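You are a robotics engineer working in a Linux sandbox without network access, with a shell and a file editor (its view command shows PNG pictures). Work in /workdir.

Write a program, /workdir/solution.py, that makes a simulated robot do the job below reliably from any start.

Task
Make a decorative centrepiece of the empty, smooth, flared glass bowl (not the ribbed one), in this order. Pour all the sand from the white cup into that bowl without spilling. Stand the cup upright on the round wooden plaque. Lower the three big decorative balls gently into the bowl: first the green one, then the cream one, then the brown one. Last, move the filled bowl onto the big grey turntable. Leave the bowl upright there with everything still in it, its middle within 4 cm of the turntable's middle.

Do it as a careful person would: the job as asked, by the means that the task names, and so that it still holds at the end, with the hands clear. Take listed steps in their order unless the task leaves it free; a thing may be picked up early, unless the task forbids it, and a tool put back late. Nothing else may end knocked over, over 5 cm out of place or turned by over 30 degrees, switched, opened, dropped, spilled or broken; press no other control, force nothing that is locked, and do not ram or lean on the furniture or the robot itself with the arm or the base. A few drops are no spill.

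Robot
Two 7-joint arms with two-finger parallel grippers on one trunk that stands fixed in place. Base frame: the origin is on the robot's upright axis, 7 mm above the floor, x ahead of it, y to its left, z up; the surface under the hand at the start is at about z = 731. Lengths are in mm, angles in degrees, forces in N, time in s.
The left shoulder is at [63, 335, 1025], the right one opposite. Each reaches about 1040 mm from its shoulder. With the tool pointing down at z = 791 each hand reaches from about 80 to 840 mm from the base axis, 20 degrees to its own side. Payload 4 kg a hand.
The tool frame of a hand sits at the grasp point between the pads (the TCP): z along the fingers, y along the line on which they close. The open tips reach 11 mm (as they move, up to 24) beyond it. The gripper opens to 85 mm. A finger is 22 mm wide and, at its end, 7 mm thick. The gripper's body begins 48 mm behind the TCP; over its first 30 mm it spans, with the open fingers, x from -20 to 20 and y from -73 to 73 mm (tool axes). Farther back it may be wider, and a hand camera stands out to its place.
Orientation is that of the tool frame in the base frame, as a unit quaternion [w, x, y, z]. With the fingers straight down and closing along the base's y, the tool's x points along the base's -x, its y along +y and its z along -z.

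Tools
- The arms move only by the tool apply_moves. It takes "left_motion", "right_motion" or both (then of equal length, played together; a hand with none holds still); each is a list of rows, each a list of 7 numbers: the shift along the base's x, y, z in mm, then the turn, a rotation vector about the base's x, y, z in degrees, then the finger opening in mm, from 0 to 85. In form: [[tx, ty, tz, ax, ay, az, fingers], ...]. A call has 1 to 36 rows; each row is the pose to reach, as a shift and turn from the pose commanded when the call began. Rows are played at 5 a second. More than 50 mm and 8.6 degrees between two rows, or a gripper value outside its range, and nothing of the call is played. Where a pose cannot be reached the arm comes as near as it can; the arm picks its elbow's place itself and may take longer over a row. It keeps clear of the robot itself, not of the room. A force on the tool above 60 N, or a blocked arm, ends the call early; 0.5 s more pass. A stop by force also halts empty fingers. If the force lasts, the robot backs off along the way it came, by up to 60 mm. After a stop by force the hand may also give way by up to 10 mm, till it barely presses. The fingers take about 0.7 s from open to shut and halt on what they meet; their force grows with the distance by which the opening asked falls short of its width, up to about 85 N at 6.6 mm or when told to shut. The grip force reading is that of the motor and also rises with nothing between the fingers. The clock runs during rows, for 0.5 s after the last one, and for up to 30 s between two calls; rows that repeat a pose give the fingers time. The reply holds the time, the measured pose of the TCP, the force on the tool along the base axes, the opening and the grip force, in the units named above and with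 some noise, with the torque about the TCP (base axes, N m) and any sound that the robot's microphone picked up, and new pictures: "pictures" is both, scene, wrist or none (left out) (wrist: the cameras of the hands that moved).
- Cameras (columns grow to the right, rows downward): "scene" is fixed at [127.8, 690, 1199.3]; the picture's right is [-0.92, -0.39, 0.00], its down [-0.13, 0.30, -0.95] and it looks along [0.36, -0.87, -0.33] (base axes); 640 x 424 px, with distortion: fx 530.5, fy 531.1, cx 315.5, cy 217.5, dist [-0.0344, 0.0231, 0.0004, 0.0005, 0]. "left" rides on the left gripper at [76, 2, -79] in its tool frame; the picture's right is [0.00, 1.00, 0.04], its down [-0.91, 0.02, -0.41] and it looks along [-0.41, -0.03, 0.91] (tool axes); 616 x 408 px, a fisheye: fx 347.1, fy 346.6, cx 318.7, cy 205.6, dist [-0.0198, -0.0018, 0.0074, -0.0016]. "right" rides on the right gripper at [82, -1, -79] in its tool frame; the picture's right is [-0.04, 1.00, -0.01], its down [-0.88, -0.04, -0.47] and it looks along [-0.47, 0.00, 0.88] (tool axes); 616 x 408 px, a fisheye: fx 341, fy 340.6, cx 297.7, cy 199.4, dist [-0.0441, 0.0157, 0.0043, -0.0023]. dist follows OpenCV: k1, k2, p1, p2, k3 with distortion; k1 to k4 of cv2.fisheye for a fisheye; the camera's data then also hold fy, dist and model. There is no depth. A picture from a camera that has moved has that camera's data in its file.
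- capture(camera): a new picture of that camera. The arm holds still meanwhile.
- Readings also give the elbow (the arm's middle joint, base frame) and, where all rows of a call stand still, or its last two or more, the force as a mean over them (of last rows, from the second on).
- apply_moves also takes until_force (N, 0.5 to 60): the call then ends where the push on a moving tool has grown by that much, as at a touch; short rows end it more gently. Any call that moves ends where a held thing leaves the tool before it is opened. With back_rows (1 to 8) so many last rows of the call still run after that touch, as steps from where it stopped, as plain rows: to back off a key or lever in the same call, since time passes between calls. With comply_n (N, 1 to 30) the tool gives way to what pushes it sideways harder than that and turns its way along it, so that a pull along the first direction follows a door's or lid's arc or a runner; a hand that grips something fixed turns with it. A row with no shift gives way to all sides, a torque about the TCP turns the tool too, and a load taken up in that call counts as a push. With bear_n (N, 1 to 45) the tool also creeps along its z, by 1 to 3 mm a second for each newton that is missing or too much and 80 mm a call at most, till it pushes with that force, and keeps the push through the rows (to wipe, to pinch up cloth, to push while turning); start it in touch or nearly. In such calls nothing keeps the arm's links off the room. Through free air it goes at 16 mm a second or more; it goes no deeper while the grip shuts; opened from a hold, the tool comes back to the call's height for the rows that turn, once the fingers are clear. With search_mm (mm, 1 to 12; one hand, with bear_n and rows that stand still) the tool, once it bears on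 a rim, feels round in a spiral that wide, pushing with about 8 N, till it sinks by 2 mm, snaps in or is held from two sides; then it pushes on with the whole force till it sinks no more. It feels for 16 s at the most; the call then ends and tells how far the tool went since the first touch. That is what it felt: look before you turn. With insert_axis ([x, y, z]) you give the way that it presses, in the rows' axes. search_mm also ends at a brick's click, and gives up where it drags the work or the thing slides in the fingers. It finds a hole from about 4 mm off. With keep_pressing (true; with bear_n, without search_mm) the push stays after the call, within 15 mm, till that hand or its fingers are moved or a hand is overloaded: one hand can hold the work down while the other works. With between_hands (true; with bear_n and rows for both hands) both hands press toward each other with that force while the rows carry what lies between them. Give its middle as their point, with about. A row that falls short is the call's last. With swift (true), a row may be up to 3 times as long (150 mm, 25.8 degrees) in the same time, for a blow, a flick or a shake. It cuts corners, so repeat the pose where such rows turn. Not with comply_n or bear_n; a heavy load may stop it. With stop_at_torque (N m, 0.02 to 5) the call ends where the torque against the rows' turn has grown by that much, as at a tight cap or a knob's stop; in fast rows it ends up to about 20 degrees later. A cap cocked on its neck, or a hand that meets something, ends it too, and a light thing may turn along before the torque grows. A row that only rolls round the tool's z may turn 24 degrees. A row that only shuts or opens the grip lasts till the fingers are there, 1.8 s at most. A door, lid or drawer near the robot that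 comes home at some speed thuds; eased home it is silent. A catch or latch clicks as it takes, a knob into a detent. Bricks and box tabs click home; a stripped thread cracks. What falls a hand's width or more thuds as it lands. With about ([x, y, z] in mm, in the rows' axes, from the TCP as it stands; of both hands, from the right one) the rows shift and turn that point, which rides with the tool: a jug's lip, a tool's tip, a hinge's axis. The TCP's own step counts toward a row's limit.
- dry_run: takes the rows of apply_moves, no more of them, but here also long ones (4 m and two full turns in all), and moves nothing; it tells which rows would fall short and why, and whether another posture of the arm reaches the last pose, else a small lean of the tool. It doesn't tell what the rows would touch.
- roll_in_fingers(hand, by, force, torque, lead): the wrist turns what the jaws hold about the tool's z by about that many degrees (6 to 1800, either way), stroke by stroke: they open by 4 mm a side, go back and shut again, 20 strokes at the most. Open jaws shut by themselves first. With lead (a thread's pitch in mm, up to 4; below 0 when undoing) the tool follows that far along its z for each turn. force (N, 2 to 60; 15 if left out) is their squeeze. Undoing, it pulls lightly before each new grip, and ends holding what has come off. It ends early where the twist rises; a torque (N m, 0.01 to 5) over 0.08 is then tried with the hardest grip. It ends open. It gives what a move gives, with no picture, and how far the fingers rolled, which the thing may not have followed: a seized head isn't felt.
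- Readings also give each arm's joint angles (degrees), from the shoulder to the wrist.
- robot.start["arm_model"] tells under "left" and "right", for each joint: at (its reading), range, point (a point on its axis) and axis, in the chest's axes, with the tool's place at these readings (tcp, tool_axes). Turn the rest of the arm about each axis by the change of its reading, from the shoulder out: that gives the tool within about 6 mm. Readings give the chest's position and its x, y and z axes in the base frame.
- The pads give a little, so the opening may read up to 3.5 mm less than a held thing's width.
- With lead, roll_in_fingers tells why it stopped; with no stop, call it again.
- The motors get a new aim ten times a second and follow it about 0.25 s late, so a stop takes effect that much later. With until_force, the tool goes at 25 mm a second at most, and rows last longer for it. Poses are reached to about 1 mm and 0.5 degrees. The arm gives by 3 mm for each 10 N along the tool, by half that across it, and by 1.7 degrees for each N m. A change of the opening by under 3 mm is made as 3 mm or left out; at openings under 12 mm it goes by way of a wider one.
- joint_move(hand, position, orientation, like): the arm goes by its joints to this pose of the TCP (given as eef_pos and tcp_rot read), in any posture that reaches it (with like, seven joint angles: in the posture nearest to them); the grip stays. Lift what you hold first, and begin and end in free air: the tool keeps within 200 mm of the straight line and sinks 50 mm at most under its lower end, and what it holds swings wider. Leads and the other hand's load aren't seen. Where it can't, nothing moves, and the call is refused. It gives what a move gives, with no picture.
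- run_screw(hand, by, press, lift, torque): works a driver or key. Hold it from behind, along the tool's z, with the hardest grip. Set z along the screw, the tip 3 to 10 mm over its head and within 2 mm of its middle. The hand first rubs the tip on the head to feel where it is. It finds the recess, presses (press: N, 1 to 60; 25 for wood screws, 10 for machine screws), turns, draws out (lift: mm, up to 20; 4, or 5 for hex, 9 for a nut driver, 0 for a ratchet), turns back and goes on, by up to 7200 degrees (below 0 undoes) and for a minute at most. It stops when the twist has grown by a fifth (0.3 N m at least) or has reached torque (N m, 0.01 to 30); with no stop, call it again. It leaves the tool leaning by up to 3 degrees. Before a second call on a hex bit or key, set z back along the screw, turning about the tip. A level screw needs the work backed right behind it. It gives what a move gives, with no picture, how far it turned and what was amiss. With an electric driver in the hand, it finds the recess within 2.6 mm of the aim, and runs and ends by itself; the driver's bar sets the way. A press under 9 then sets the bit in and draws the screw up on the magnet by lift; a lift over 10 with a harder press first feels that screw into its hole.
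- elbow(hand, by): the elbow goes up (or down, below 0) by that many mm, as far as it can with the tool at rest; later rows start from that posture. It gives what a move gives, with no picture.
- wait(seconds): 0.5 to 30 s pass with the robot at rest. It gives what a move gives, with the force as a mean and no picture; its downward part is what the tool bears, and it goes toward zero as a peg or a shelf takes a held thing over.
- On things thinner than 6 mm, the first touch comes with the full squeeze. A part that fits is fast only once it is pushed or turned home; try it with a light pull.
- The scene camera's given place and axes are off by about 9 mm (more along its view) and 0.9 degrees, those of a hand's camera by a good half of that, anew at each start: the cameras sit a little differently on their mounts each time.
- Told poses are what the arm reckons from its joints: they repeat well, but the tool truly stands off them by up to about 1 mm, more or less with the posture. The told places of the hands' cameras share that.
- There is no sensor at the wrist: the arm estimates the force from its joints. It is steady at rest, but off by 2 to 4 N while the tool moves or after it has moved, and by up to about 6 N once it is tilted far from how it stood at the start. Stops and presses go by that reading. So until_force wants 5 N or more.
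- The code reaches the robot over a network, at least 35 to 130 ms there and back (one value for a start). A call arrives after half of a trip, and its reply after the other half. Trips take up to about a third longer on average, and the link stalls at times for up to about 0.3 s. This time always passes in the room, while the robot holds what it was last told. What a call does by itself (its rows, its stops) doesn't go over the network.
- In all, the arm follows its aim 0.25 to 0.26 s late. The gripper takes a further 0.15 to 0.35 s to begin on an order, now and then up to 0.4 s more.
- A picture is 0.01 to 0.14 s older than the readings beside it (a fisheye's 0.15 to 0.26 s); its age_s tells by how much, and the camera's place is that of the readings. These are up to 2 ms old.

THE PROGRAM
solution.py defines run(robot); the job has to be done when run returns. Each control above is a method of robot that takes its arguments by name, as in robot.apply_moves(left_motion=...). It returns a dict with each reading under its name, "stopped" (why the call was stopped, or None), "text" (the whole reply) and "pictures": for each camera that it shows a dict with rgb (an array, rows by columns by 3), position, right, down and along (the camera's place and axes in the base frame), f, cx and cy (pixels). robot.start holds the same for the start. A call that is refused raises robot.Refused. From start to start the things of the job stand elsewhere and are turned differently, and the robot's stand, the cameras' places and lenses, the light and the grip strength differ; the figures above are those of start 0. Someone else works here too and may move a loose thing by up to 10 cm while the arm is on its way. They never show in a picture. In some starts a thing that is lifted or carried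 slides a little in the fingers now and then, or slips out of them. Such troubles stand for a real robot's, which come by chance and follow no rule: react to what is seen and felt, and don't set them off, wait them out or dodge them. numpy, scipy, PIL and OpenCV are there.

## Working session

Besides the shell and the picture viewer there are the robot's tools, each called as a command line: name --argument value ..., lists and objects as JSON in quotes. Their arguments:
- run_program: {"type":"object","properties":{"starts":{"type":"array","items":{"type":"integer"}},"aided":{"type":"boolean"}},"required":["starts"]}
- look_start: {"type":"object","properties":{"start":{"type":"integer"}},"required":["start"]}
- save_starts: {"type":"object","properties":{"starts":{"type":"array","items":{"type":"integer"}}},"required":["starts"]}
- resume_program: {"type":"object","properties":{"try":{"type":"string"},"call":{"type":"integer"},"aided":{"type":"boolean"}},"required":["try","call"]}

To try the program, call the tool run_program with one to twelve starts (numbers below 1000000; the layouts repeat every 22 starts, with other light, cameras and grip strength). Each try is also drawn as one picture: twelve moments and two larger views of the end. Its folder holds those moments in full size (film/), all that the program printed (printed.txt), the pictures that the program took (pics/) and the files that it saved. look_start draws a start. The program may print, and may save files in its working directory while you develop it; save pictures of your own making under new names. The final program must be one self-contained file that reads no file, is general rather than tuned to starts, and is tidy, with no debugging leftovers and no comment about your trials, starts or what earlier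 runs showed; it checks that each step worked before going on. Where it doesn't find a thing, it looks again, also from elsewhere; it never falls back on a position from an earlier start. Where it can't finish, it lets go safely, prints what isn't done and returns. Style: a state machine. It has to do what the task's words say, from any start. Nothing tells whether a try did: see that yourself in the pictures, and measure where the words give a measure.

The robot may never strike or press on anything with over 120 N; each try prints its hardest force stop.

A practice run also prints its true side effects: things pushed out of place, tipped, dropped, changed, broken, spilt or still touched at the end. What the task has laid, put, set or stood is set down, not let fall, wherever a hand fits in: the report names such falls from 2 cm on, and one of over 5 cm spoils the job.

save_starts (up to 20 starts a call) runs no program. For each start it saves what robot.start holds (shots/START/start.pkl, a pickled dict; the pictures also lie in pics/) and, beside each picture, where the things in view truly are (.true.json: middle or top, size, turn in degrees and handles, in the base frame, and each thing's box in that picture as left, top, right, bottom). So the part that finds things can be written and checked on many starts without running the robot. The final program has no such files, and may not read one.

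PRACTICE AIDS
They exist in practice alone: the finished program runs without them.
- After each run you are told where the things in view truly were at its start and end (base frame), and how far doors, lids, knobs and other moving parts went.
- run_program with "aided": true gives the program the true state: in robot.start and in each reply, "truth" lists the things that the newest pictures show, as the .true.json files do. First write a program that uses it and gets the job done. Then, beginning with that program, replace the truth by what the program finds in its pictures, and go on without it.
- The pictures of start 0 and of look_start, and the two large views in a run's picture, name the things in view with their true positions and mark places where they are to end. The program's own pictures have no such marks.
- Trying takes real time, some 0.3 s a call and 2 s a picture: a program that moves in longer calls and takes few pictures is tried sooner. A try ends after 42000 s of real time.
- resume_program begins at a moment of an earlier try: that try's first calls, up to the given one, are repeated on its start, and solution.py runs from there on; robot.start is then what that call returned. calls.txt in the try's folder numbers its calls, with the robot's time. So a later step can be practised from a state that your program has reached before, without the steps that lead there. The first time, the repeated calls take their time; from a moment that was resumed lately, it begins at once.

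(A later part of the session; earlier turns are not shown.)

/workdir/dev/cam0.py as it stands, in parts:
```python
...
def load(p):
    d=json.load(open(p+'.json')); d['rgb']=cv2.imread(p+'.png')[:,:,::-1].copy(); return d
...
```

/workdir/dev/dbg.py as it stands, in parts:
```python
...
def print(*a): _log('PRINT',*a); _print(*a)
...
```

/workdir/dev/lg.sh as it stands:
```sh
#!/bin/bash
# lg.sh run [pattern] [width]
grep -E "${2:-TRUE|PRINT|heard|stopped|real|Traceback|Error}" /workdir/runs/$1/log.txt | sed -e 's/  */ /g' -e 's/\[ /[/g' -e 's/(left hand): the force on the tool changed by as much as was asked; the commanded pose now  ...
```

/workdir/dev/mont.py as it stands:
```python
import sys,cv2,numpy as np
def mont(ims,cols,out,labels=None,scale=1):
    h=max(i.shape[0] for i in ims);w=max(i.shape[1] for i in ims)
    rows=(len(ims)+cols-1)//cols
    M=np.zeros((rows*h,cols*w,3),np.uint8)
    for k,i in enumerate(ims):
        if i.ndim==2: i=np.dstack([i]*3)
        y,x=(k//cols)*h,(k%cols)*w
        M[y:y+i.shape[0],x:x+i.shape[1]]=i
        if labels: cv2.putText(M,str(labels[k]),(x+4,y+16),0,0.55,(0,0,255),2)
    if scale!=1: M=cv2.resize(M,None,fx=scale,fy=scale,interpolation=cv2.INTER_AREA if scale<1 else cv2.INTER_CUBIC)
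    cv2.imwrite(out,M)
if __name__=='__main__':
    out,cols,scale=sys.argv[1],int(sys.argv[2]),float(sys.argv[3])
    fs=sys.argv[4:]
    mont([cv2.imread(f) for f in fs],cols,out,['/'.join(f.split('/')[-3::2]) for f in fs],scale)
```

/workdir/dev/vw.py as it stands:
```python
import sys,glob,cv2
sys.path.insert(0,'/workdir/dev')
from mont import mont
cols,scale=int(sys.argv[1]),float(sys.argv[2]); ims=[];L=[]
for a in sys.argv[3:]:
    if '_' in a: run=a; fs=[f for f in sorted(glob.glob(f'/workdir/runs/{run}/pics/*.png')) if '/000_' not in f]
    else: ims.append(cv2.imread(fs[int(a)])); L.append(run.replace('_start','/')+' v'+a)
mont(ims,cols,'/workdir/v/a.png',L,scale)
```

run_program --starts '[3,5,6,8,9,10,20,14,16,18]' --aided true

```text
start 3: the program ran to its end; ended at 468 s after 259 calls; force stops 0; side effects: none; picture: runs/013_start3/film.png
truly, at the start (base frame, mm): sand cup middle [290.0, 545.0, 852.0], turned -24.0 degrees; flared bowl middle [724.0, 153.0, 857.0], turned -84.0 degrees; round wooden plaque middle [429.0, -296.0, 814.0], turned -10.0 degrees; decorative ball middle [539.0, 233.0, 843.0], turned 111.0 degrees; decorative ball middle [416.0, 81.0, 843.0], turned -75.0 degrees; decorative ball middle [557.0, -143.0, 843.0], turned 161.0 degrees; turntable top [749.0, -197.0, 836.0], turned -84.0 degrees
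truly, at the end (base frame, mm): sand cup middle [426.0, -292.0, 865.0], turned -46.0 degrees; flared bowl middle [750.0, -196.0, 885.0], turned -111.0 degrees; round wooden plaque middle [429.0, -296.0, 814.0], turned -10.0 degrees; decorative ball middle [743.0, -213.0, 884.0], turned 136.0 degrees; decorative ball middle [759.0, -157.0, 926.0], turned -148.0 degrees; decorative ball middle [791.0, -221.0, 937.0], turned 163.0 degrees; turntable top [749.0, -197.0, 836.0], turned -86.0 degrees
truly, parts that move: turntable plate turns from 0 (shut) to 360 (open) degrees: 0 at the start, -2.5 to 0 on the way, -2.5 at the end; outlet switch turns from -14 (shut) to 14 (open) degrees: 14 at the start, 14 to 14 on the way, 14 at the end; black can trigger turns from 0 (shut) to 17 (open) degrees: -0 at the start, -0 to -0 on the way, -0 at the end; loaded glue stick slides from 0 (shut) to 106 (open) mm: 31.7 at the start, 31.7 to 31.7 on the way, 31.7 at the end; wire stand turns from 0 (shut) to 60 (open) degrees: 0.1 at the start, -0 to 0.1 on the way, -0 at the end; glue gun trigger turns from 0 (shut) to 18 (open) degrees: -0 at the start, -0 to -0 on the way, -0 at the end
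The centrepiece is done; the bowl stands 2 mm from the turntable's middle.

start 5: the program ran to its end; ended at 450 s after 246 calls; force stops 0; side effects: none; picture: runs/013_start5/film.png
truly, at the start (base frame, mm): sand cup middle [410.0, 395.0, 830.0], turned -67.0 degrees; flared bowl middle [685.0, 126.0, 835.0], turned -104.0 degrees; round wooden plaque middle [545.0, -314.0, 792.0], turned -118.0 degrees; decorative ball middle [497.0, 216.0, 821.0], turned 143.0 degrees; decorative ball middle [461.0, 48.0, 821.0], turned -151.0 degrees; decorative ball middle [494.0, -128.0, 821.0], turned -73.0 degrees; turntable top [774.0, -163.0, 814.0], turned -86.0 degrees
truly, at the end (base frame, mm): sand cup middle [546.0, -310.0, 843.0], turned -72.0 degrees; flared bowl middle [776.0, -165.0, 862.0], turned -126.0 degrees; round wooden plaque middle [546.0, -314.0, 792.0], turned -118.0 degrees; decorative ball middle [768.0, -183.0, 864.0], turned 115.0 degrees; decorative ball middle [783.0, -127.0, 903.0], turned 166.0 degrees; decorative ball middle [818.0, -187.0, 914.0], turned -41.0 degrees; turntable top [774.0, -163.0, 814.0], turned -89.0 degrees
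truly, parts that move: black can trigger turns from 0 (shut) to 17 (open) degrees: -0 at the start, -0 to -0 on the way, -0 at the end; turntable plate turns from 0 (shut) to 360 (open) degrees: 0 at the start, -3.7 to 0 on the way, -3.3 at the end; outlet switch turns from -14 (shut) to 14 (open) degrees: 14 at the start, 14 to 14 on the way, 14 at the end; loaded glue stick slides from 0 (shut) to 103 (open) mm: 31 at the start, 31 to 31 on the way, 31 at the end; wire stand turns from 0 (shut) to 60 (open) degrees: 0.3 at the start, 0.3 to 0.3 on the way, 0.3 at the end; glue gun trigger turns from 0 (shut) to 18 (open) degrees: -0 at the start, -0 to -0 on the way, -0 at the end
The centrepiece is done; the bowl stands 3 mm from the turntable's middle.

start 6: the program ran to its end; ended at 468 s after 248 calls; force stops 0; side effects: none; picture: runs/013_start6/film.png
truly, at the start (base frame, mm): sand cup middle [518.0, 501.0, 769.0], turned 25.0 degrees; flared bowl middle [734.0, 116.0, 774.0], turned -85.0 degrees; round wooden plaque middle [467.0, -302.0, 734.0], turned -56.0 degrees; decorative ball middle [536.0, 150.0, 761.0], turned -135.0 degrees; decorative ball middle [419.0, 91.0, 761.0], turned -24.0 degrees; decorative ball middle [490.0, -146.0, 761.0], turned 174.0 degrees; turntable top [752.0, -203.0, 754.0], turned -85.0 degrees
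truly, at the end (base frame, mm): sand cup middle [469.0, -300.0, 781.0], turned -1.0 degrees; flared bowl middle [760.0, -206.0, 799.0], turned -108.0 degrees; round wooden plaque middle [467.0, -302.0, 734.0], turned -56.0 degrees; decorative ball middle [753.0, -223.0, 801.0], turned -130.0 degrees; decorative ball middle [769.0, -171.0, 837.0], turned -95.0 degrees; decorative ball middle [798.0, -228.0, 847.0], turned -177.0 degrees; turntable top [752.0, -203.0, 754.0], turned -88.0 degrees
truly, parts that move: turntable plate turns from 0 (shut) to 360 (open) degrees: -0 at the start, -2.9 to -0 on the way, -2.9 at the end; outlet switch turns from -14 (shut) to 14 (open) degrees: 14 at the start, 14 to 14 on the way, 14 at the end; black can trigger turns from 0 (shut) to 17 (open) degrees: -0 at the start, -0 to -0 on the way, -0 at the end; loaded glue stick slides from 0 (shut) to 96 (open) mm: 28.9 at the start, 28.9 to 28.9 on the way, 28.9 at the end; wire stand turns from 0 (shut) to 60 (open) degrees: -0 at the start, -0 to -0 on the way, -0 at the end; glue gun trigger turns from 0 (shut) to 18 (open) degrees: -0 at the start, -0 to -0 on the way, -0 at the end; gold can trigger turns from 0 (shut) to 17 (open) degrees: -0 at the start, -0 to -0 on the way, -0 at the end
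The centrepiece is done; the bowl stands 8 mm from the turntable's middle.

start 8: the program ran to its end; ended at 219 s after 99 calls; force stops 0; side effects: sand cup broken; picture: runs/013_start8/film.png
truly, at the start (base frame, mm): sand cup middle [567.0, 251.0, 840.0], turned -110.0 degrees; flared bowl middle [742.0, 49.0, 845.0], turned -94.0 degrees; round wooden plaque middle [377.0, -431.0, 802.0], turned -166.0 degrees; decorative ball middle [546.0, 125.0, 831.0], turned 41.0 degrees; decorative ball middle [368.0, 64.0, 831.0], turned 86.0 degrees; decorative ball middle [427.0, -198.0, 831.0], turned 56.0 degrees; turntable top [707.0, -300.0, 824.0], turned -94.0 degrees
truly, at the end (base frame, mm): sand cup middle [569.0, 252.0, 840.0], turned -109.0 degrees; flared bowl middle [742.0, 49.0, 845.0], turned -94.0 degrees; round wooden plaque middle [377.0, -431.0, 802.0], turned -166.0 degrees; decorative ball middle [546.0, 125.0, 831.0], turned 41.0 degrees; decorative ball middle [368.0, 64.0, 831.0], turned 86.0 degrees; decorative ball middle [427.0, -198.0, 831.0], turned 56.0 degrees; turntable top [707.0, -300.0, 824.0], turned -94.0 degrees
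truly, parts that move: black can trigger turns from 0 (shut) to 17 (open) degrees: -0 at the start, -0 to -0 on the way, -0 at the end; turntable plate turns from 0 (shut) to 360 (open) degrees: 0 at the start, 0 to 0 on the way, 0 at the end
GRIP_CUP: the fingers did not close on the white cup
GRIP_CUP: the fingers did not close on the white cup
The cup has fallen over with sand in it.
Not done: pour the sand into the bowl; stand the cup on the plaque; lower the green ball into the bowl; lower the cream ball into the bowl; lower the brown ball into the bowl; move the bowl onto the turntable

start 9: the program ran to its end; ended at 456 s after 245 calls; force stops 0; side effects: none; picture: runs/013_start9/film.png
truly, at the start (base frame, mm): sand cup middle [457.0, 309.0, 770.0], turned -125.0 degrees; flared bowl middle [776.0, 55.0, 774.0], turned -95.0 degrees; round wooden plaque middle [528.0, -323.0, 735.0], turned 129.0 degrees; decorative ball middle [622.0, 226.0, 761.0], turned 83.0 degrees; decorative ball middle [486.0, 122.0, 761.0], turned -41.0 degrees; decorative ball middle [568.0, -191.0, 761.0], turned -93.0 degrees; turntable top [736.0, -258.0, 754.0], turned -95.0 degrees
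truly, at the end (base frame, mm): sand cup middle [524.0, -326.0, 781.0], turned -114.0 degrees; flared bowl middle [738.0, -262.0, 799.0], turned -117.0 degrees; round wooden plaque middle [528.0, -323.0, 735.0], turned 129.0 degrees; decorative ball middle [731.0, -278.0, 801.0], turned 49.0 degrees; decorative ball middle [730.0, -225.0, 838.0], turned -124.0 degrees; decorative ball middle [779.0, -267.0, 843.0], turned -45.0 degrees; turntable top [736.0, -258.0, 754.0], turned -102.0 degrees
truly, parts that move: turntable plate turns from 0 (shut) to 360 (open) degrees: -0 at the start, -6.5 to -0 on the way, -6.5 at the end; black can trigger turns from 0 (shut) to 17 (open) degrees: -0 at the start, -0 to -0 on the way, -0 at the end; loaded glue stick slides from 0 (shut) to 95 (open) mm: 28.5 at the start, 28.5 to 28.5 on the way, 28.5 at the end; glue gun trigger turns from 0 (shut) to 18 (open) degrees: -0 at the start, -0 to -0 on the way, -0 at the end; wire stand turns from 0 (shut) to 60 (open) degrees: 0 at the start, 0 to 0 on the way, 0 at the end; outlet switch turns from -14 (shut) to 14 (open) degrees: 14 at the start, 14 to 14 on the way, 14 at the end
The centrepiece is done; the bowl stands 5 mm from the turntable's middle.

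start 10: the program ran to its end; ended at 147 s after 59 calls; force stops 0; side effects: none; picture: runs/013_start10/film.png
truly, at the start (base frame, mm): sand cup middle [615.0, 269.0, 847.0], turned -105.0 degrees; flared bowl middle [804.0, 61.0, 852.0], turned -96.0 degrees; round wooden plaque middle [417.0, -363.0, 809.0], turned 50.0 degrees; decorative ball middle [601.0, 119.0, 838.0], turned 50.0 degrees; decorative ball middle [458.0, 70.0, 838.0], turned 35.0 degrees; decorative ball middle [461.0, -75.0, 838.0], turned -20.0 degrees; turntable top [756.0, -286.0, 831.0], turned -96.0 degrees
truly, at the end (base frame, mm): sand cup middle [617.0, 267.0, 847.0], turned -106.0 degrees; flared bowl middle [804.0, 61.0, 852.0], turned -96.0 degrees; round wooden plaque middle [417.0, -363.0, 809.0], turned 50.0 degrees; decorative ball middle [601.0, 119.0, 838.0], turned 50.0 degrees; decorative ball middle [458.0, 70.0, 838.0], turned 35.0 degrees; decorative ball middle [461.0, -75.0, 838.0], turned -20.0 degrees; turntable top [756.0, -286.0, 831.0], turned -96.0 degrees
truly, parts that move: turntable plate turns from 0 (shut) to 360 (open) degrees: 0 at the start, 0 to 0 on the way, 0 at the end; outlet switch turns from -14 (shut) to 14 (open) degrees: 14 at the start, 14 to 14 on the way, 14 at the end; black can trigger turns from 0 (shut) to 17 (open) degrees: -0 at the start, -0 to -0 on the way, -0 at the end
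GRIP_CUP: the fingers did not close on the white cup
The cup has fallen over with sand in it.
Not done: pour the sand into the bowl; stand the cup on the plaque; lower the green ball into the bowl; lower the cream ball into the bowl; lower the brown ball into the bowl; move the bowl onto the turntable

start 20: the program ran to its end; ended at 514 s after 275 calls; force stops 0; side effects: none; picture: runs/013_start20/film.png
truly, at the start (base frame, mm): sand cup middle [495.0, 259.0, 772.0], turned -111.0 degrees; flared bowl middle [700.0, -7.0, 776.0], turned 172.0 degrees; round wooden plaque middle [366.0, -404.0, 736.0], turned 110.0 degrees; decorative ball middle [533.0, 104.0, 763.0], turned -85.0 degrees; decorative ball middle [431.0, 83.0, 763.0], turned 95.0 degrees; decorative ball middle [458.0, -197.0, 763.0], turned -120.0 degrees; turntable top [681.0, -269.0, 757.0], turned -94.0 degrees
truly, at the end (base frame, mm): sand cup middle [365.0, -403.0, 783.0], turned -114.0 degrees; flared bowl middle [683.0, -269.0, 802.0], turned -178.0 degrees; round wooden plaque middle [366.0, -404.0, 736.0], turned 110.0 degrees; decorative ball middle [701.0, -263.0, 804.0], turned -57.0 degrees; decorative ball middle [656.0, -294.0, 840.0], turned -69.0 degrees; decorative ball middle [666.0, -230.0, 848.0], turned -150.0 degrees
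truly, parts that move: black can trigger turns from 0 (shut) to 17 (open) degrees: -0 at the start, -0 to -0 on the way, -0 at the end; turntable plate turns from 0 (shut) to 360 (open) degrees: -0 at the start, -1.8 to -0 on the way, -0.1 at the end; loaded glue stick slides from 0 (shut) to 97 (open) mm: 29 at the start, 29 to 29 on the way, 29 at the end; glue gun trigger turns from 0 (shut) to 18 (open) degrees: -0 at the start, -0 to -0 on the way, -0 at the end; wire stand turns from 0 (shut) to 60 (open) degrees: 0 at the start, 0 to 0 on the way, 0 at the end; outlet switch turns from -14 (shut) to 14 (open) degrees: 14 at the start, 14 to 14 on the way, 14 at the end
The centrepiece is done; the bowl stands 3 mm from the turntable's middle.

start 14: the program ran to its end; ended at 605 s after 291 calls; force stops 0; side effects: none; picture: runs/013_start14/film.png
truly, at the start (base frame, mm): sand cup middle [468.0, 374.0, 817.0], turned 153.0 degrees; flared bowl middle [793.0, 113.0, 822.0], turned -91.0 degrees; round wooden plaque middle [497.0, -363.0, 780.0], turned -139.0 degrees; decorative ball middle [604.0, 220.0, 808.0], turned 174.0 degrees; decorative ball middle [448.0, 161.0, 808.0], turned -127.0 degrees; decorative ball middle [492.0, -129.0, 808.0], turned 111.0 degrees; turntable top [773.0, -228.0, 801.0], turned -91.0 degrees
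truly, at the end (base frame, mm): sand cup middle [468.0, 374.0, 817.0], turned 154.0 degrees; flared bowl middle [793.0, 113.0, 822.0], turned -91.0 degrees; round wooden plaque middle [497.0, -363.0, 780.0], turned -139.0 degrees; decorative ball middle [604.0, 220.0, 808.0], turned 174.0 degrees; decorative ball middle [448.0, 161.0, 808.0], turned -127.0 degrees; decorative ball middle [492.0, -129.0, 808.0], turned 111.0 degrees; turntable top [773.0, -228.0, 801.0], turned -91.0 degrees
truly, parts that move: turntable plate turns from 0 (shut) to 360 (open) degrees: -0 at the start, -0 to -0 on the way, -0 at the end; outlet switch turns from -14 (shut) to 14 (open) degrees: 14 at the start, 14 to 14 on the way, 14 at the end; black can trigger turns from 0 (shut) to 17 (open) degrees: -0 at the start, -0 to -0 on the way, -0 at the end; loaded glue stick slides from 0 (shut) to 103 (open) mm: 30.8 at the start, 30.8 to 30.8 on the way, 30.8 at the end; wire stand turns from 0 (shut) to 60 (open) degrees: -0 at the start, -0 to -0 on the way, -0 at the end; glue gun trigger turns from 0 (shut) to 18 (open) degrees: -0 at the start, -0 to -0 on the way, -0 at the end
POUR: the sand is not all in the bowl
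GRIP_CUP: the white cup is not to be seen where it was
GRIP_CUP: the white cup is not to be seen where it was
The cup has fallen over with sand in it.
Not done: pour the sand into the bowl; stand the cup on the plaque; lower the green ball into the bowl; lower the cream ball into the bowl; lower the brown ball into the bowl; move the bowl onto the turntable

start 16: the program ran to its end; ended at 498 s after 257 calls; force stops 0; side effects: sand cup broken; picture: runs/013_start16/film.png
truly, at the start (base frame, mm): sand cup middle [463.0, 268.0, 785.0], turned -7.0 degrees; flared bowl middle [697.0, 50.0, 789.0], turned -90.0 degrees; round wooden plaque middle [508.0, -320.0, 749.0], turned 59.0 degrees; decorative ball middle [511.0, 67.0, 776.0], turned 67.0 degrees; decorative ball middle [379.0, -47.0, 776.0], turned 159.0 degrees; decorative ball middle [433.0, -182.0, 776.0], turned 72.0 degrees; turntable top [687.0, -272.0, 770.0], turned -90.0 degrees; black can trigger middle [798.0, 152.0, 938.0], turned to -0.0 degrees (shut 0.0, open 17.0); ribbed bowl middle [694.0, 256.0, 786.0], turned -90.0 degrees
truly, at the end (base frame, mm): sand cup middle [510.0, -319.0, 797.0], turned 0.0 degrees; flared bowl middle [691.0, -273.0, 815.0], turned -98.0 degrees; round wooden plaque middle [508.0, -320.0, 749.0], turned 59.0 degrees; decorative ball middle [685.0, -291.0, 819.0], turned 95.0 degrees; decorative ball middle [691.0, -236.0, 854.0], turned 128.0 degrees; decorative ball middle [734.0, -286.0, 863.0], turned 121.0 degrees; turntable top [687.0, -272.0, 770.0], turned -92.0 degrees
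truly, parts that move: black can trigger turns from 0 (shut) to 17 (open) degrees: -0 at the start, -0 to -0 on the way, -0 at the end; turntable plate turns from 0 (shut) to 360 (open) degrees: 0 at the start, -1.9 to 0 on the way, -1.9 at the end; outlet switch turns from -14 (shut) to 14 (open) degrees: 14 at the start, 14 to 14 on the way, 14 at the end; loaded glue stick slides from 0 (shut) to 97 (open) mm: 29.1 at the start, 29.1 to 29.1 on the way, 29.1 at the end; gold can trigger turns from 0 (shut) to 17 (open) degrees: -0 at the start, -0 to -0 on the way, -0 at the end; wire stand turns from 0 (shut) to 60 (open) degrees: -0 at the start, -0 to -0 on the way, -0 at the end; glue gun trigger turns from 0 (shut) to 18 (open) degrees: -0 at the start, -0 to -0 on the way, -0 at the end
The centrepiece is done; the bowl stands 5 mm from the turntable's middle.

start 18: the program ran to its end; ended at 444 s after 248 calls; force stops 0; side effects: none; picture: runs/013_start18/film.png
truly, at the start (base frame, mm): sand cup middle [559.0, 369.0, 816.0], turned 60.0 degrees; flared bowl middle [743.0, -11.0, 821.0], turned -97.0 degrees; round wooden plaque middle [465.0, -404.0, 778.0], turned -71.0 degrees; decorative ball middle [548.0, 93.0, 807.0], turned 83.0 degrees; decorative ball middle [434.0, -13.0, 807.0], turned 4.0 degrees; decorative ball middle [459.0, -239.0, 807.0], turned 120.0 degrees; turntable top [690.0, -348.0, 800.0], turned -97.0 degrees; black can trigger middle [837.0, 83.0, 978.0], turned to -0.0 degrees (shut 0.0, open 17.0)
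truly, at the end (base frame, mm): sand cup middle [465.0, -401.0, 828.0], turned 36.0 degrees; flared bowl middle [692.0, -351.0, 848.0], turned -122.0 degrees; round wooden plaque middle [465.0, -404.0, 778.0], turned -71.0 degrees; decorative ball middle [679.0, -365.0, 850.0], turned 66.0 degrees; decorative ball middle [709.0, -316.0, 888.0], turned -54.0 degrees; decorative ball middle [726.0, -383.0, 898.0], turned 150.0 degrees; turntable top [690.0, -348.0, 800.0], turned -100.0 degrees
truly, parts that move: black can trigger turns from 0 (shut) to 17 (open) degrees: -0 at the start, -0 to -0 on the way, -0 at the end; turntable plate turns from 0 (shut) to 360 (open) degrees: 0 at the start, -3 to 0 on the way, -2.9 at the end; loaded glue stick slides from 0 (shut) to 103 (open) mm: 30.8 at the start, 30.8 to 30.8 on the way, 30.8 at the end; wire stand turns from 0 (shut) to 60 (open) degrees: 0.3 at the start, 0.3 to 0.3 on the way, 0.3 at the end; glue gun trigger turns from 0 (shut) to 18 (open) degrees: -0 at the start, -0 to -0 on the way, -0 at the end; outlet switch turns from -14 (shut) to 14 (open) degrees: 14 at the start, 14 to 14 on the way, 14 at the end
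The centrepiece is done; the bowl stands 3 mm from the turntable's middle.
```

```bash
cd /workdir/runs && python3 - <<'E'
import pickle,glob,numpy as np
for f in sorted(glob.glob('01*/views.pkl'),key=lambda f:(int(f.split('start')[1].split('/')[0]),f)):
    d=pickle.load(open(f,'rb')).get('replies')
    if not d: continue
    size=[t['size'] for r in d for t in r.get('truth',[]) if t['name']=='sand cup'][0]
    out=[];last=None
    for r in d:
        o,g=r['left_opening'],r['left_gripper_force']
        if out and o>84 and len(out)>3: break
        if (o<84 or out) and (last is None or abs(o-last[0])>0.7 or abs(g-last[1])>3): out.append(f"{r['n']}:{o}/{g:.0f}"); last=(o,g)
    print(f.split('/')[0],size[0],*out[:11])
E
grep -h real 013*/log.txt
```

```text
[59 147s] real 198 cpu 23 MB 365
[291 605s] real 778 cpu 46 MB 399
[257 498s] real 918 cpu 36 MB 388
[248 444s] real 802 cpu 34 MB 382
[275 514s] real 1047 cpu 37 MB 386
[259 468s] real 794 cpu 35 MB 396
[246 450s] real 834 cpu 34 MB 392
[248 468s] real 830 cpu 35 MB 385
[99 219s] real 268 cpu 29 MB 394
[245 456s] real 811 cpu 33 MB 390Traceback (most recent call last):
  File "<stdin>", line 8, in <module>
KeyError: 'left_opening'
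```

```bash
cd /workdir/dev && ./lg.sh 013_start14 "sand v|held|dropped|PRINT|TRUE" 150 | head -40; for s in 8 10; do ./lg.sh 013_start$s "dropped" 150; done
```

```text
[51 123s] held white cup v [13, 14] 0.66 d [-0.4 0.5 0.9] tilt 2.5 err [-0.8 -1.1 -0.6] op 70.7 40.6
[64 154s] held white cup v [16, 17] 0.65 d [0.1 -0.2 1. ] tilt 1.3 err [-0.5 -0.8 -0.8] op 70.7 38.3
[64 154s] sand v 16 0.034
[64 154s] sand v 17 0.997
[71 159s] held white cup v [19, 20] 0.66 d [-0.1 0.2 1.2] tilt 1.4 err [-0.9 -0.9 -1.4] op 70.7 38.1
[84 189s] held white cup v [22, 23] 0.66 d [0.1 -0.1 0.7] tilt 0.7 err [-0.3 -0.1 -1.1] truetilt 1 op 70.7 38.4
[84 189s] sand v 22 0.032
[84 189s] sand v 23 0.999
[91 193s] held white cup v [25, 26] 0.65 d [-0.1 0.2 0.8] tilt 2.2 err [-0.9 -0.4 -0.4] op 70.7 38.3
[104 223s] held white cup v [28, 29] 0.67 d [-0.3 0.4 1. ] tilt 2.3 err [-0.7 -0.9 -0.9] op 70.7 37.6
[104 223s] sand v 28 0.031
[104 223s] sand v 29 0.996
[111 228s] held white cup v [31, 32] 0.66 d [-0.4 0.5 0.9] tilt 3.2 err [-1.1 -1. -1.3] op 70.7 37.6
[124 258s] held white cup v [34, 35] 0.66 d [-0.3 0.4 1.2] tilt 2.6 err [-0.3 -0.3 -1.8] op 70.7 37.9
[124 258s] sand v 34 0.040
[124 258s] sand v 35 0.998
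[131 262s] held white cup v [37, 38] 0.66 d [0.4 0.1 0.9] tilt 1.2 err [-0.1 -0.4 -1.2] op 70.7 38.1
[144 292s] held white cup v [40, 41] 0.66 d [-0.1 0.3 0.9] tilt 2.0 err [-0.8 -0.7 -0.6] op 70.7 37.7
[144 292s] sand v 40 0.031
[144 292s] sand v 41 0.999
[144 292s] PRINT POUR: the sand is not all in the bowl
[162 344s] dropped v [42, 43, 44] 0.53 [468.1 373.9 814.7] [-0.1 -0.8 57. ] err [0.1 -0.1 -46.3]
[213 444s] PRINT GRIP_CUP: the white cup is not to be seen where it was
[224 473s] dropped v [61, 62, 63] 0.52 [469.1 374.2 814.2] [-0.6 -0.1 57. ] err [1.1 0.2 -46.8]
[278 577s] PRINT GRIP_CUP: the white cup is not to be seen where it was
[289 596s] dropped v [81, 82, 83] 0.43 [779.8 74.9 837. ] [0.4 -56.6 6.5] err [311.8 -299.1 -24. ]
[289 596s] PRINT The cup has fallen over with sand in it.
[291 605s] PRINT Not done: pour the sand into the bowl; stand the cup on the plaque; lower the green ball into the bowl; lower the cream ball into the
[57 138s] dropped v [12, 13, 14] 0.39 [720. 30.9 862.2] [-7.7 -56.1 -6.7] err [152. -221.1 -22.8]
[97 210s] dropped v [22, 23, 24] 0.41 [738.3 43.6 853.9] [6. -50. -26.7] err [169.3 -208.4 -31.1]
[57 138s] dropped v [12, 13, 14] 0.58 [772.3 83.3 853.5] [-19.2 31.9 43.2] err [155.3 -183.7 -38.5]
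```

```bash
cd /workdir/runs && python3 - <<'E'
import pickle,glob,numpy as np
for f in sorted(glob.glob('01[23]*/views.pkl'),key=lambda f:(int(f.split('start')[1].split('/')[0]),f)):
    d=pickle.load(open(f,'rb')).get('replies')
    if not d: continue
    size=[t['size'] for r in d for t in r.get('truth',[]) if t['name']=='sand cup'][0]
    out=[];last=None
    for r in d:
        if 'left_opening' not in r: continue
        o,g=r['left_opening'],r['left_gripper_force']
        if out and o>84 and len(out)>3 and '013_start8' not in f: break
        if (o<84 or out) and (last is None or abs(o-last[0])>0.7 or abs(g-last[1])>3): out.append(f"{r['n']}:{o}/{g:.0f}"); last=(o,g)
    print(f.split('/')[0],size[0],*out[:12])
E
cd ../dev; python3 vw.py 2 0.8 013_start14 16 13 013_start10 11 13
```

```text
012_start2 74.0 45:75.2/0 46:68.0/21 86:76.9/0 87:84.8/0
013_start3 80.0 46:81.3/0 47:74.8/22 48:74.1/29 49:73.1/41 54:71.7/43 95:80.9/0
013_start5 79.0 40:79.2/0 41:72.8/25 42:71.5/44 57:71.5/41 80:81.2/0
012_start6 73.0 39:75.3/0 40:67.9/8 79:67.5/5 80:77.2/0
013_start6 73.0 40:75.3/0 41:67.9/7 42:67.5/13 43:67.1/21 81:76.4/0
012_start7 80.0 39:81.1/0 40:74.9/13 80:84.6/0 98:77.6/0 99:71.8/19 110:79.2/0
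012_start8 80.0 39:81.3/0 40:73.7/19 55:72.9/14 59:73.2/11 79:71.6/5 81:84.0/0 116:81.3/0 117:73.2/13 118:71.6/25 127:80.5/0
013_start8 80.0 40:81.3/0 41:74.0/19 42:72.4/28 43:69.1/33 44:67.2/34 46:79.1/0 48:85.3/0 80:81.3/0 81:71.3/0 82:69.1/9 83:68.0/18 84:66.4/31
012_start9 72.0 40:73.3/0 41:66.8/13 81:76.0/0 82:84.8/0
013_start9 72.0 40:74.3/0 41:67.2/11 42:66.8/17 43:65.9/25 81:75.6/0
012_start10 80.0 39:82.4/0 40:74.2/14 80:84.2/0 98:78.5/0 99:71.3/17 110:79.9/0
013_start10 80.0 40:82.4/0 41:74.2/15 42:72.7/28 43:71.3/32 44:68.0/35 46:80.3/0
012_start11 79.0 39:80.5/0 40:72.0/23 41:71.3/37 48:70.4/32 69:69.9/21 81:78.9/0
012_start12 80.0 39:81.0/0 40:74.0/24 80:83.6/0 98:77.7/0 99:71.0/34 110:79.9/0
013_start14 78.0 40:80.5/0 41:71.6/25 42:70.7/41 92:70.7/38 149:80.5/0
013_start16 74.0 46:75.2/0 47:66.9/22 48:64.3/37 62:64.6/33 67:62.1/38 75:61.4/28 76:59.5/39 88:68.8/0
012_start17 70.0 45:71.1/0 46:64.7/27 86:73.6/0 87:85.1/0
013_start18 78.0 40:80.3/0 41:72.3/11 42:71.7/21 43:70.4/33 48:69.4/22 49:68.5/33 89:78.4/0
012_start20 73.0 39:75.1/0 40:68.1/16 80:77.2/0 81:85.3/0
013_start20 73.0 41:75.1/0 42:68.4/17 43:67.1/30 44:66.3/44 59:66.3/32 63:66.0/28 82:75.7/0
```

View /workdir/v/a.png

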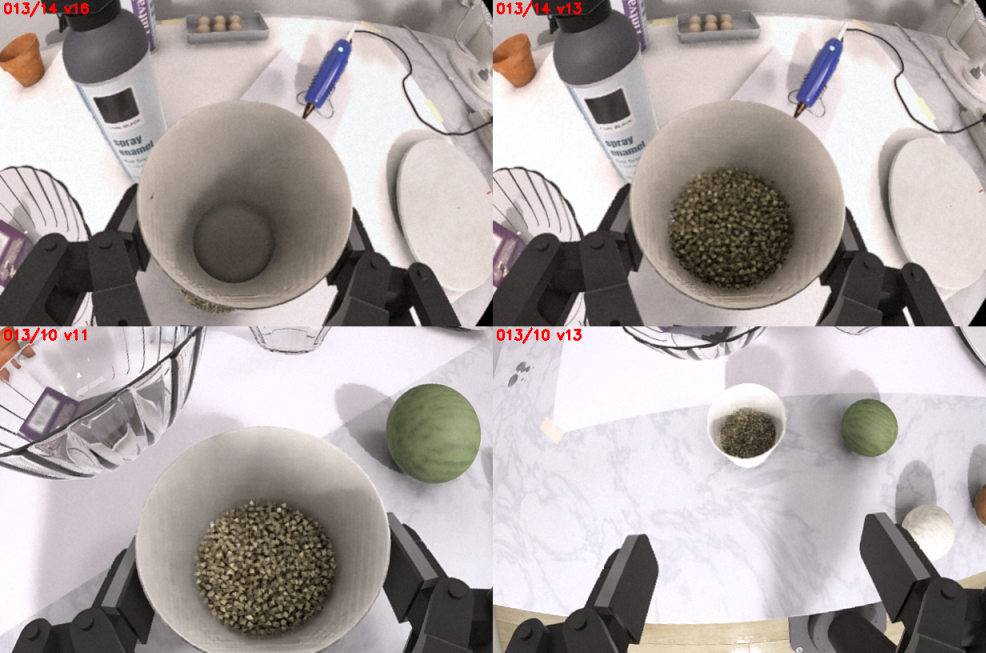

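```bash
cd /workdir/dev && for s in 3 5 6 9 16 18 20; do echo == $s; ./lg.sh 013_start$s "TRUE|heard|held flared|lowered" 135 | sed -e 's/ q \[.*//' ; done
```

```text
== 3
[54 138s] TRUE slid white cup apply_moves [5.3 0.4 0.1] tilt 2 op 71.7 43.0
[70 159s] TRUE slid white cup apply_moves [-3.5 -0.4 0.1] tilt 114 op 71.7 41.9
[75 175s] TRUE slid white cup apply_moves [3.8 0.2 -0.2] tilt 2 op 71.7 40.9
[94 198s] lowered [-0.4 0.1 -2.4] F [-0.3 2.9 0.4]
[120 242s] TRUE slid green ball apply_moves [-0.4 0.7 4.3] tilt 11 op 71.7 44.8
[130 253s] lowered [1. -0. 1.] F [0.2 0.7 -0.3]
[165 306s] lowered [0.4 0.2 0.1] F [-0.4 0.8 -1.3]
[200 361s] lowered [0.4 0.4 0.6] F [0.4 1.8 -1.4]
[230 416s] TRUE slid flared bowl apply_moves [2.3 -0.4 3.2] tilt 8 op 3.7 42.1
[234 418s] held flared bowl v [65, 66] 0.48 d [2. -6.8 -0.3] tilt 7.0 err [-5.5 -2.5 -17.3] truetilt 7 op 3.7 42.2
[239 422s] held flared bowl v [67, 68] 0.49 d [-2.1 -0.3 -0.4] tilt 1.7 err [0.3 -0.2 -2.8] truetilt 1 op 3.7 41.9
[241 427s] lowered [0. 0.4 -1. ] F [1.4 -0.3 -2.3]
== 5
[55 137s] TRUE slid white cup apply_moves [2.8 2.2 0.9] tilt 113 op 71.5 41.2
[59 151s] TRUE slid white cup apply_moves [-1.2 -3. -0.2] tilt 26 op 71.5 41.2
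[79 176s] lowered [0.9 -0.6 0.9] F [-2.1 1.8 1.2]
[115 230s] lowered [-0.9 -0.4 1. ] F [1.3 -2.5 2.9]
[140 273s] TRUE slid cream ball apply_moves [-2.1 0.3 -5.7] tilt 30 op 69.6 44.9
[158 292s] lowered [-0. 0.1 0. ] F [-0.5 -1. 0.9]
[159 293s] TRUE slid cream ball apply_moves [-4.6 -1.5 11.1] tilt 18 op 78.0 0.0
[193 346s] lowered [-0.4 -0.4 0.1] F [-1.1 0. 1.6]
[226 404s] held flared bowl v [63, 64] 0.51 d [-1.9 -4.9 -7.2] tilt 7.1 err [-9.7 -1.8 -15.5] truetilt 7 op 4.1 77.5
[228 409s] lowered [0. 1.2 0.7] F [-0.3 0.5 -4.6]
== 6
[80 178s] lowered [0.5 -0.1 2.2] F [0. 0.5 1.5]
[116 234s] lowered [0.2 -0.3 1.4] F [0.5 0.1 3.9]
[151 290s] lowered [0.6 0.1 0.3] F [0.3 0.7 1.7]
[176 336s] TRUE slid brown ball apply_moves [-3.8 -0. 8.5] tilt 10 op 65.1 21.4
[194 355s] lowered [0.8 0.1 -0.2] F [0.1 1.3 0.8]
[228 414s] held flared bowl v [63, 64] 0.51 d [-0.4 -2.8 -1.6] tilt 2.2 err [-5.3 -1.2 -9.2] truetilt 4 op 4.7 20.1
[230 420s] TRUE slid flared bowl apply_moves [0.6 -4.3 -2.8] tilt 6 op 3.1 17.9
[230 420s] lowered [-0.6 0.6 -1.7] F [0.4 0.9 0.8]
== 9
[80 178s] lowered [-0.1 -0.4 1.5] F [1.1 -2.3 2.3]
[116 232s] lowered [-0.2 -0.7 0.9] F [0.8 -0.6 3.2]
[151 285s] lowered [-0.2 -0.3 -0.1] F [0. 2.6 1.1]
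[186 337s] lowered [-0. -0.5 0.6] F [0.7 1.1 2.2]
[220 397s] held flared bowl v [60, 61] 0.52 d [-1. -6.4 -4.5] tilt 7.9 err [-6.9 -0.1 -15.6] truetilt 8 op 4.4 26.3
[225 402s] held flared bowl v [62, 63] 0.53 d [0.5 -0.6 -0.9] tilt 0.6 err [-1.4 1.7 -4.4] truetilt 3 op 4.4 26.7
[227 406s] lowered [0.3 0.7 -0.7] F [-0.5 -1.3 1.4]
== 16
[67 175s] ! apply_moves ['heard: crack'] [696.3 50.8 928.8] [-1.4 0.6 -2.5] 62.1
[87 202s] lowered [0.8 -0.9 -3.8] F [-0.1 1.5 -1.7]
[122 258s] lowered [0.4 -0.3 1.5] F [0.3 -0.6 2. ]
[165 324s] lowered [-0.6 0.1 0.2] F [-0.5 0.3 0.9]
[199 378s] lowered [0.1 -0.2 -0.3] F [-0.7 0.5 -1. ]
[221 418s] TRUE moved flared bowl apply_moves [701. 53. 796.] by 9 tcp [620. 37. 830.]
[232 439s] held flared bowl v [65, 66] 0.57 d [-0.1 -7.7 -4. ] tilt 8.9 err [-9.3 2.9 -12.5] truetilt 9 op 2.9 82.2
[237 444s] held flared bowl v [67, 68] 0.55 d [0.5 -0.2 -0.6] tilt 0.8 err [-2.3 1.2 2.2] op 2.9 82.1
[239 449s] lowered [-0.2 -0.3 -1.6] F [1.6 0.8 -2.2]
== 18
[48 122s] TRUE slid white cup apply_moves [3.8 -0.5 -1.2] tilt 4 op 69.4 21.5
[88 181s] lowered [0.4 -0.8 -3.3] F [0. 1.7 6.9]
[124 234s] lowered [0. -0.6 1. ] F [0.7 -0.7 2.5]
[159 284s] lowered [-0.4 0.2 -0.3] F [0.6 -1.5 -0.2]
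[194 334s] lowered [0.6 -0.4 0. ] F [1.7 -0.7 1.3]
[217 372s] TRUE moved flared bowl apply_moves [746. -10. 827.] by 7 tcp [667. -48. 863.]
[220 381s] TRUE slid flared bowl apply_moves [0.2 1.6 2.6] tilt 7 op 4.5 33.8
[228 392s] held flared bowl v [63, 64] 0.51 d [-2.9 -7. -6.7] tilt 7.3 err [-8.8 3.1 -12. ] truetilt 7 op 4.5 33.8
[230 397s] lowered [-0.1 0.2 -0.9] F [2.3 -1.9 -1.2]
== 20
[62 154s] TRUE slid white cup apply_moves [3. 0.2 0.2] tilt 2 op 66.0 28.9
[81 177s] lowered [0.9 -0.9 -0.2] F [3.2 -0.6 3.3]
[117 230s] lowered [0.5 0.5 1.6] F [0.6 1.1 3.5]
[118 232s] TRUE slid green ball apply_moves [22.3 -6.1 3.3] tilt 23 op 74.1 0.0
[152 281s] lowered [0.5 0.5 0.2] F [0.3 0.7 -0.1]
[198 345s] lowered [-0.1 0.6 -0.3] F [1.3 0.3 1.3]
[244 446s] held flared bowl v [66, 67] 0.61 d [-0.9 4.1 -15.3] tilt 6.0 err [-12.4 3.2 -11. ] truetilt 8 op 3.9 46.4
[249 450s] held flared bowl v [68, 69] 0.59 d [-0. 0.8 7.7] tilt 4.0 err [-3.1 -0.9 -7.1] truetilt 3 op 3.9 46.2
[254 454s] held flared bowl v [70, 71] 0.61 d [0. -0.2 0.1] tilt 0.1 err [-0.8 0.5 -2.4] truetilt 1 op 3.9 46.2
[256 459s] lowered [0.2 0.9 -0.4] F [1.4 0.3 -1. ]
```

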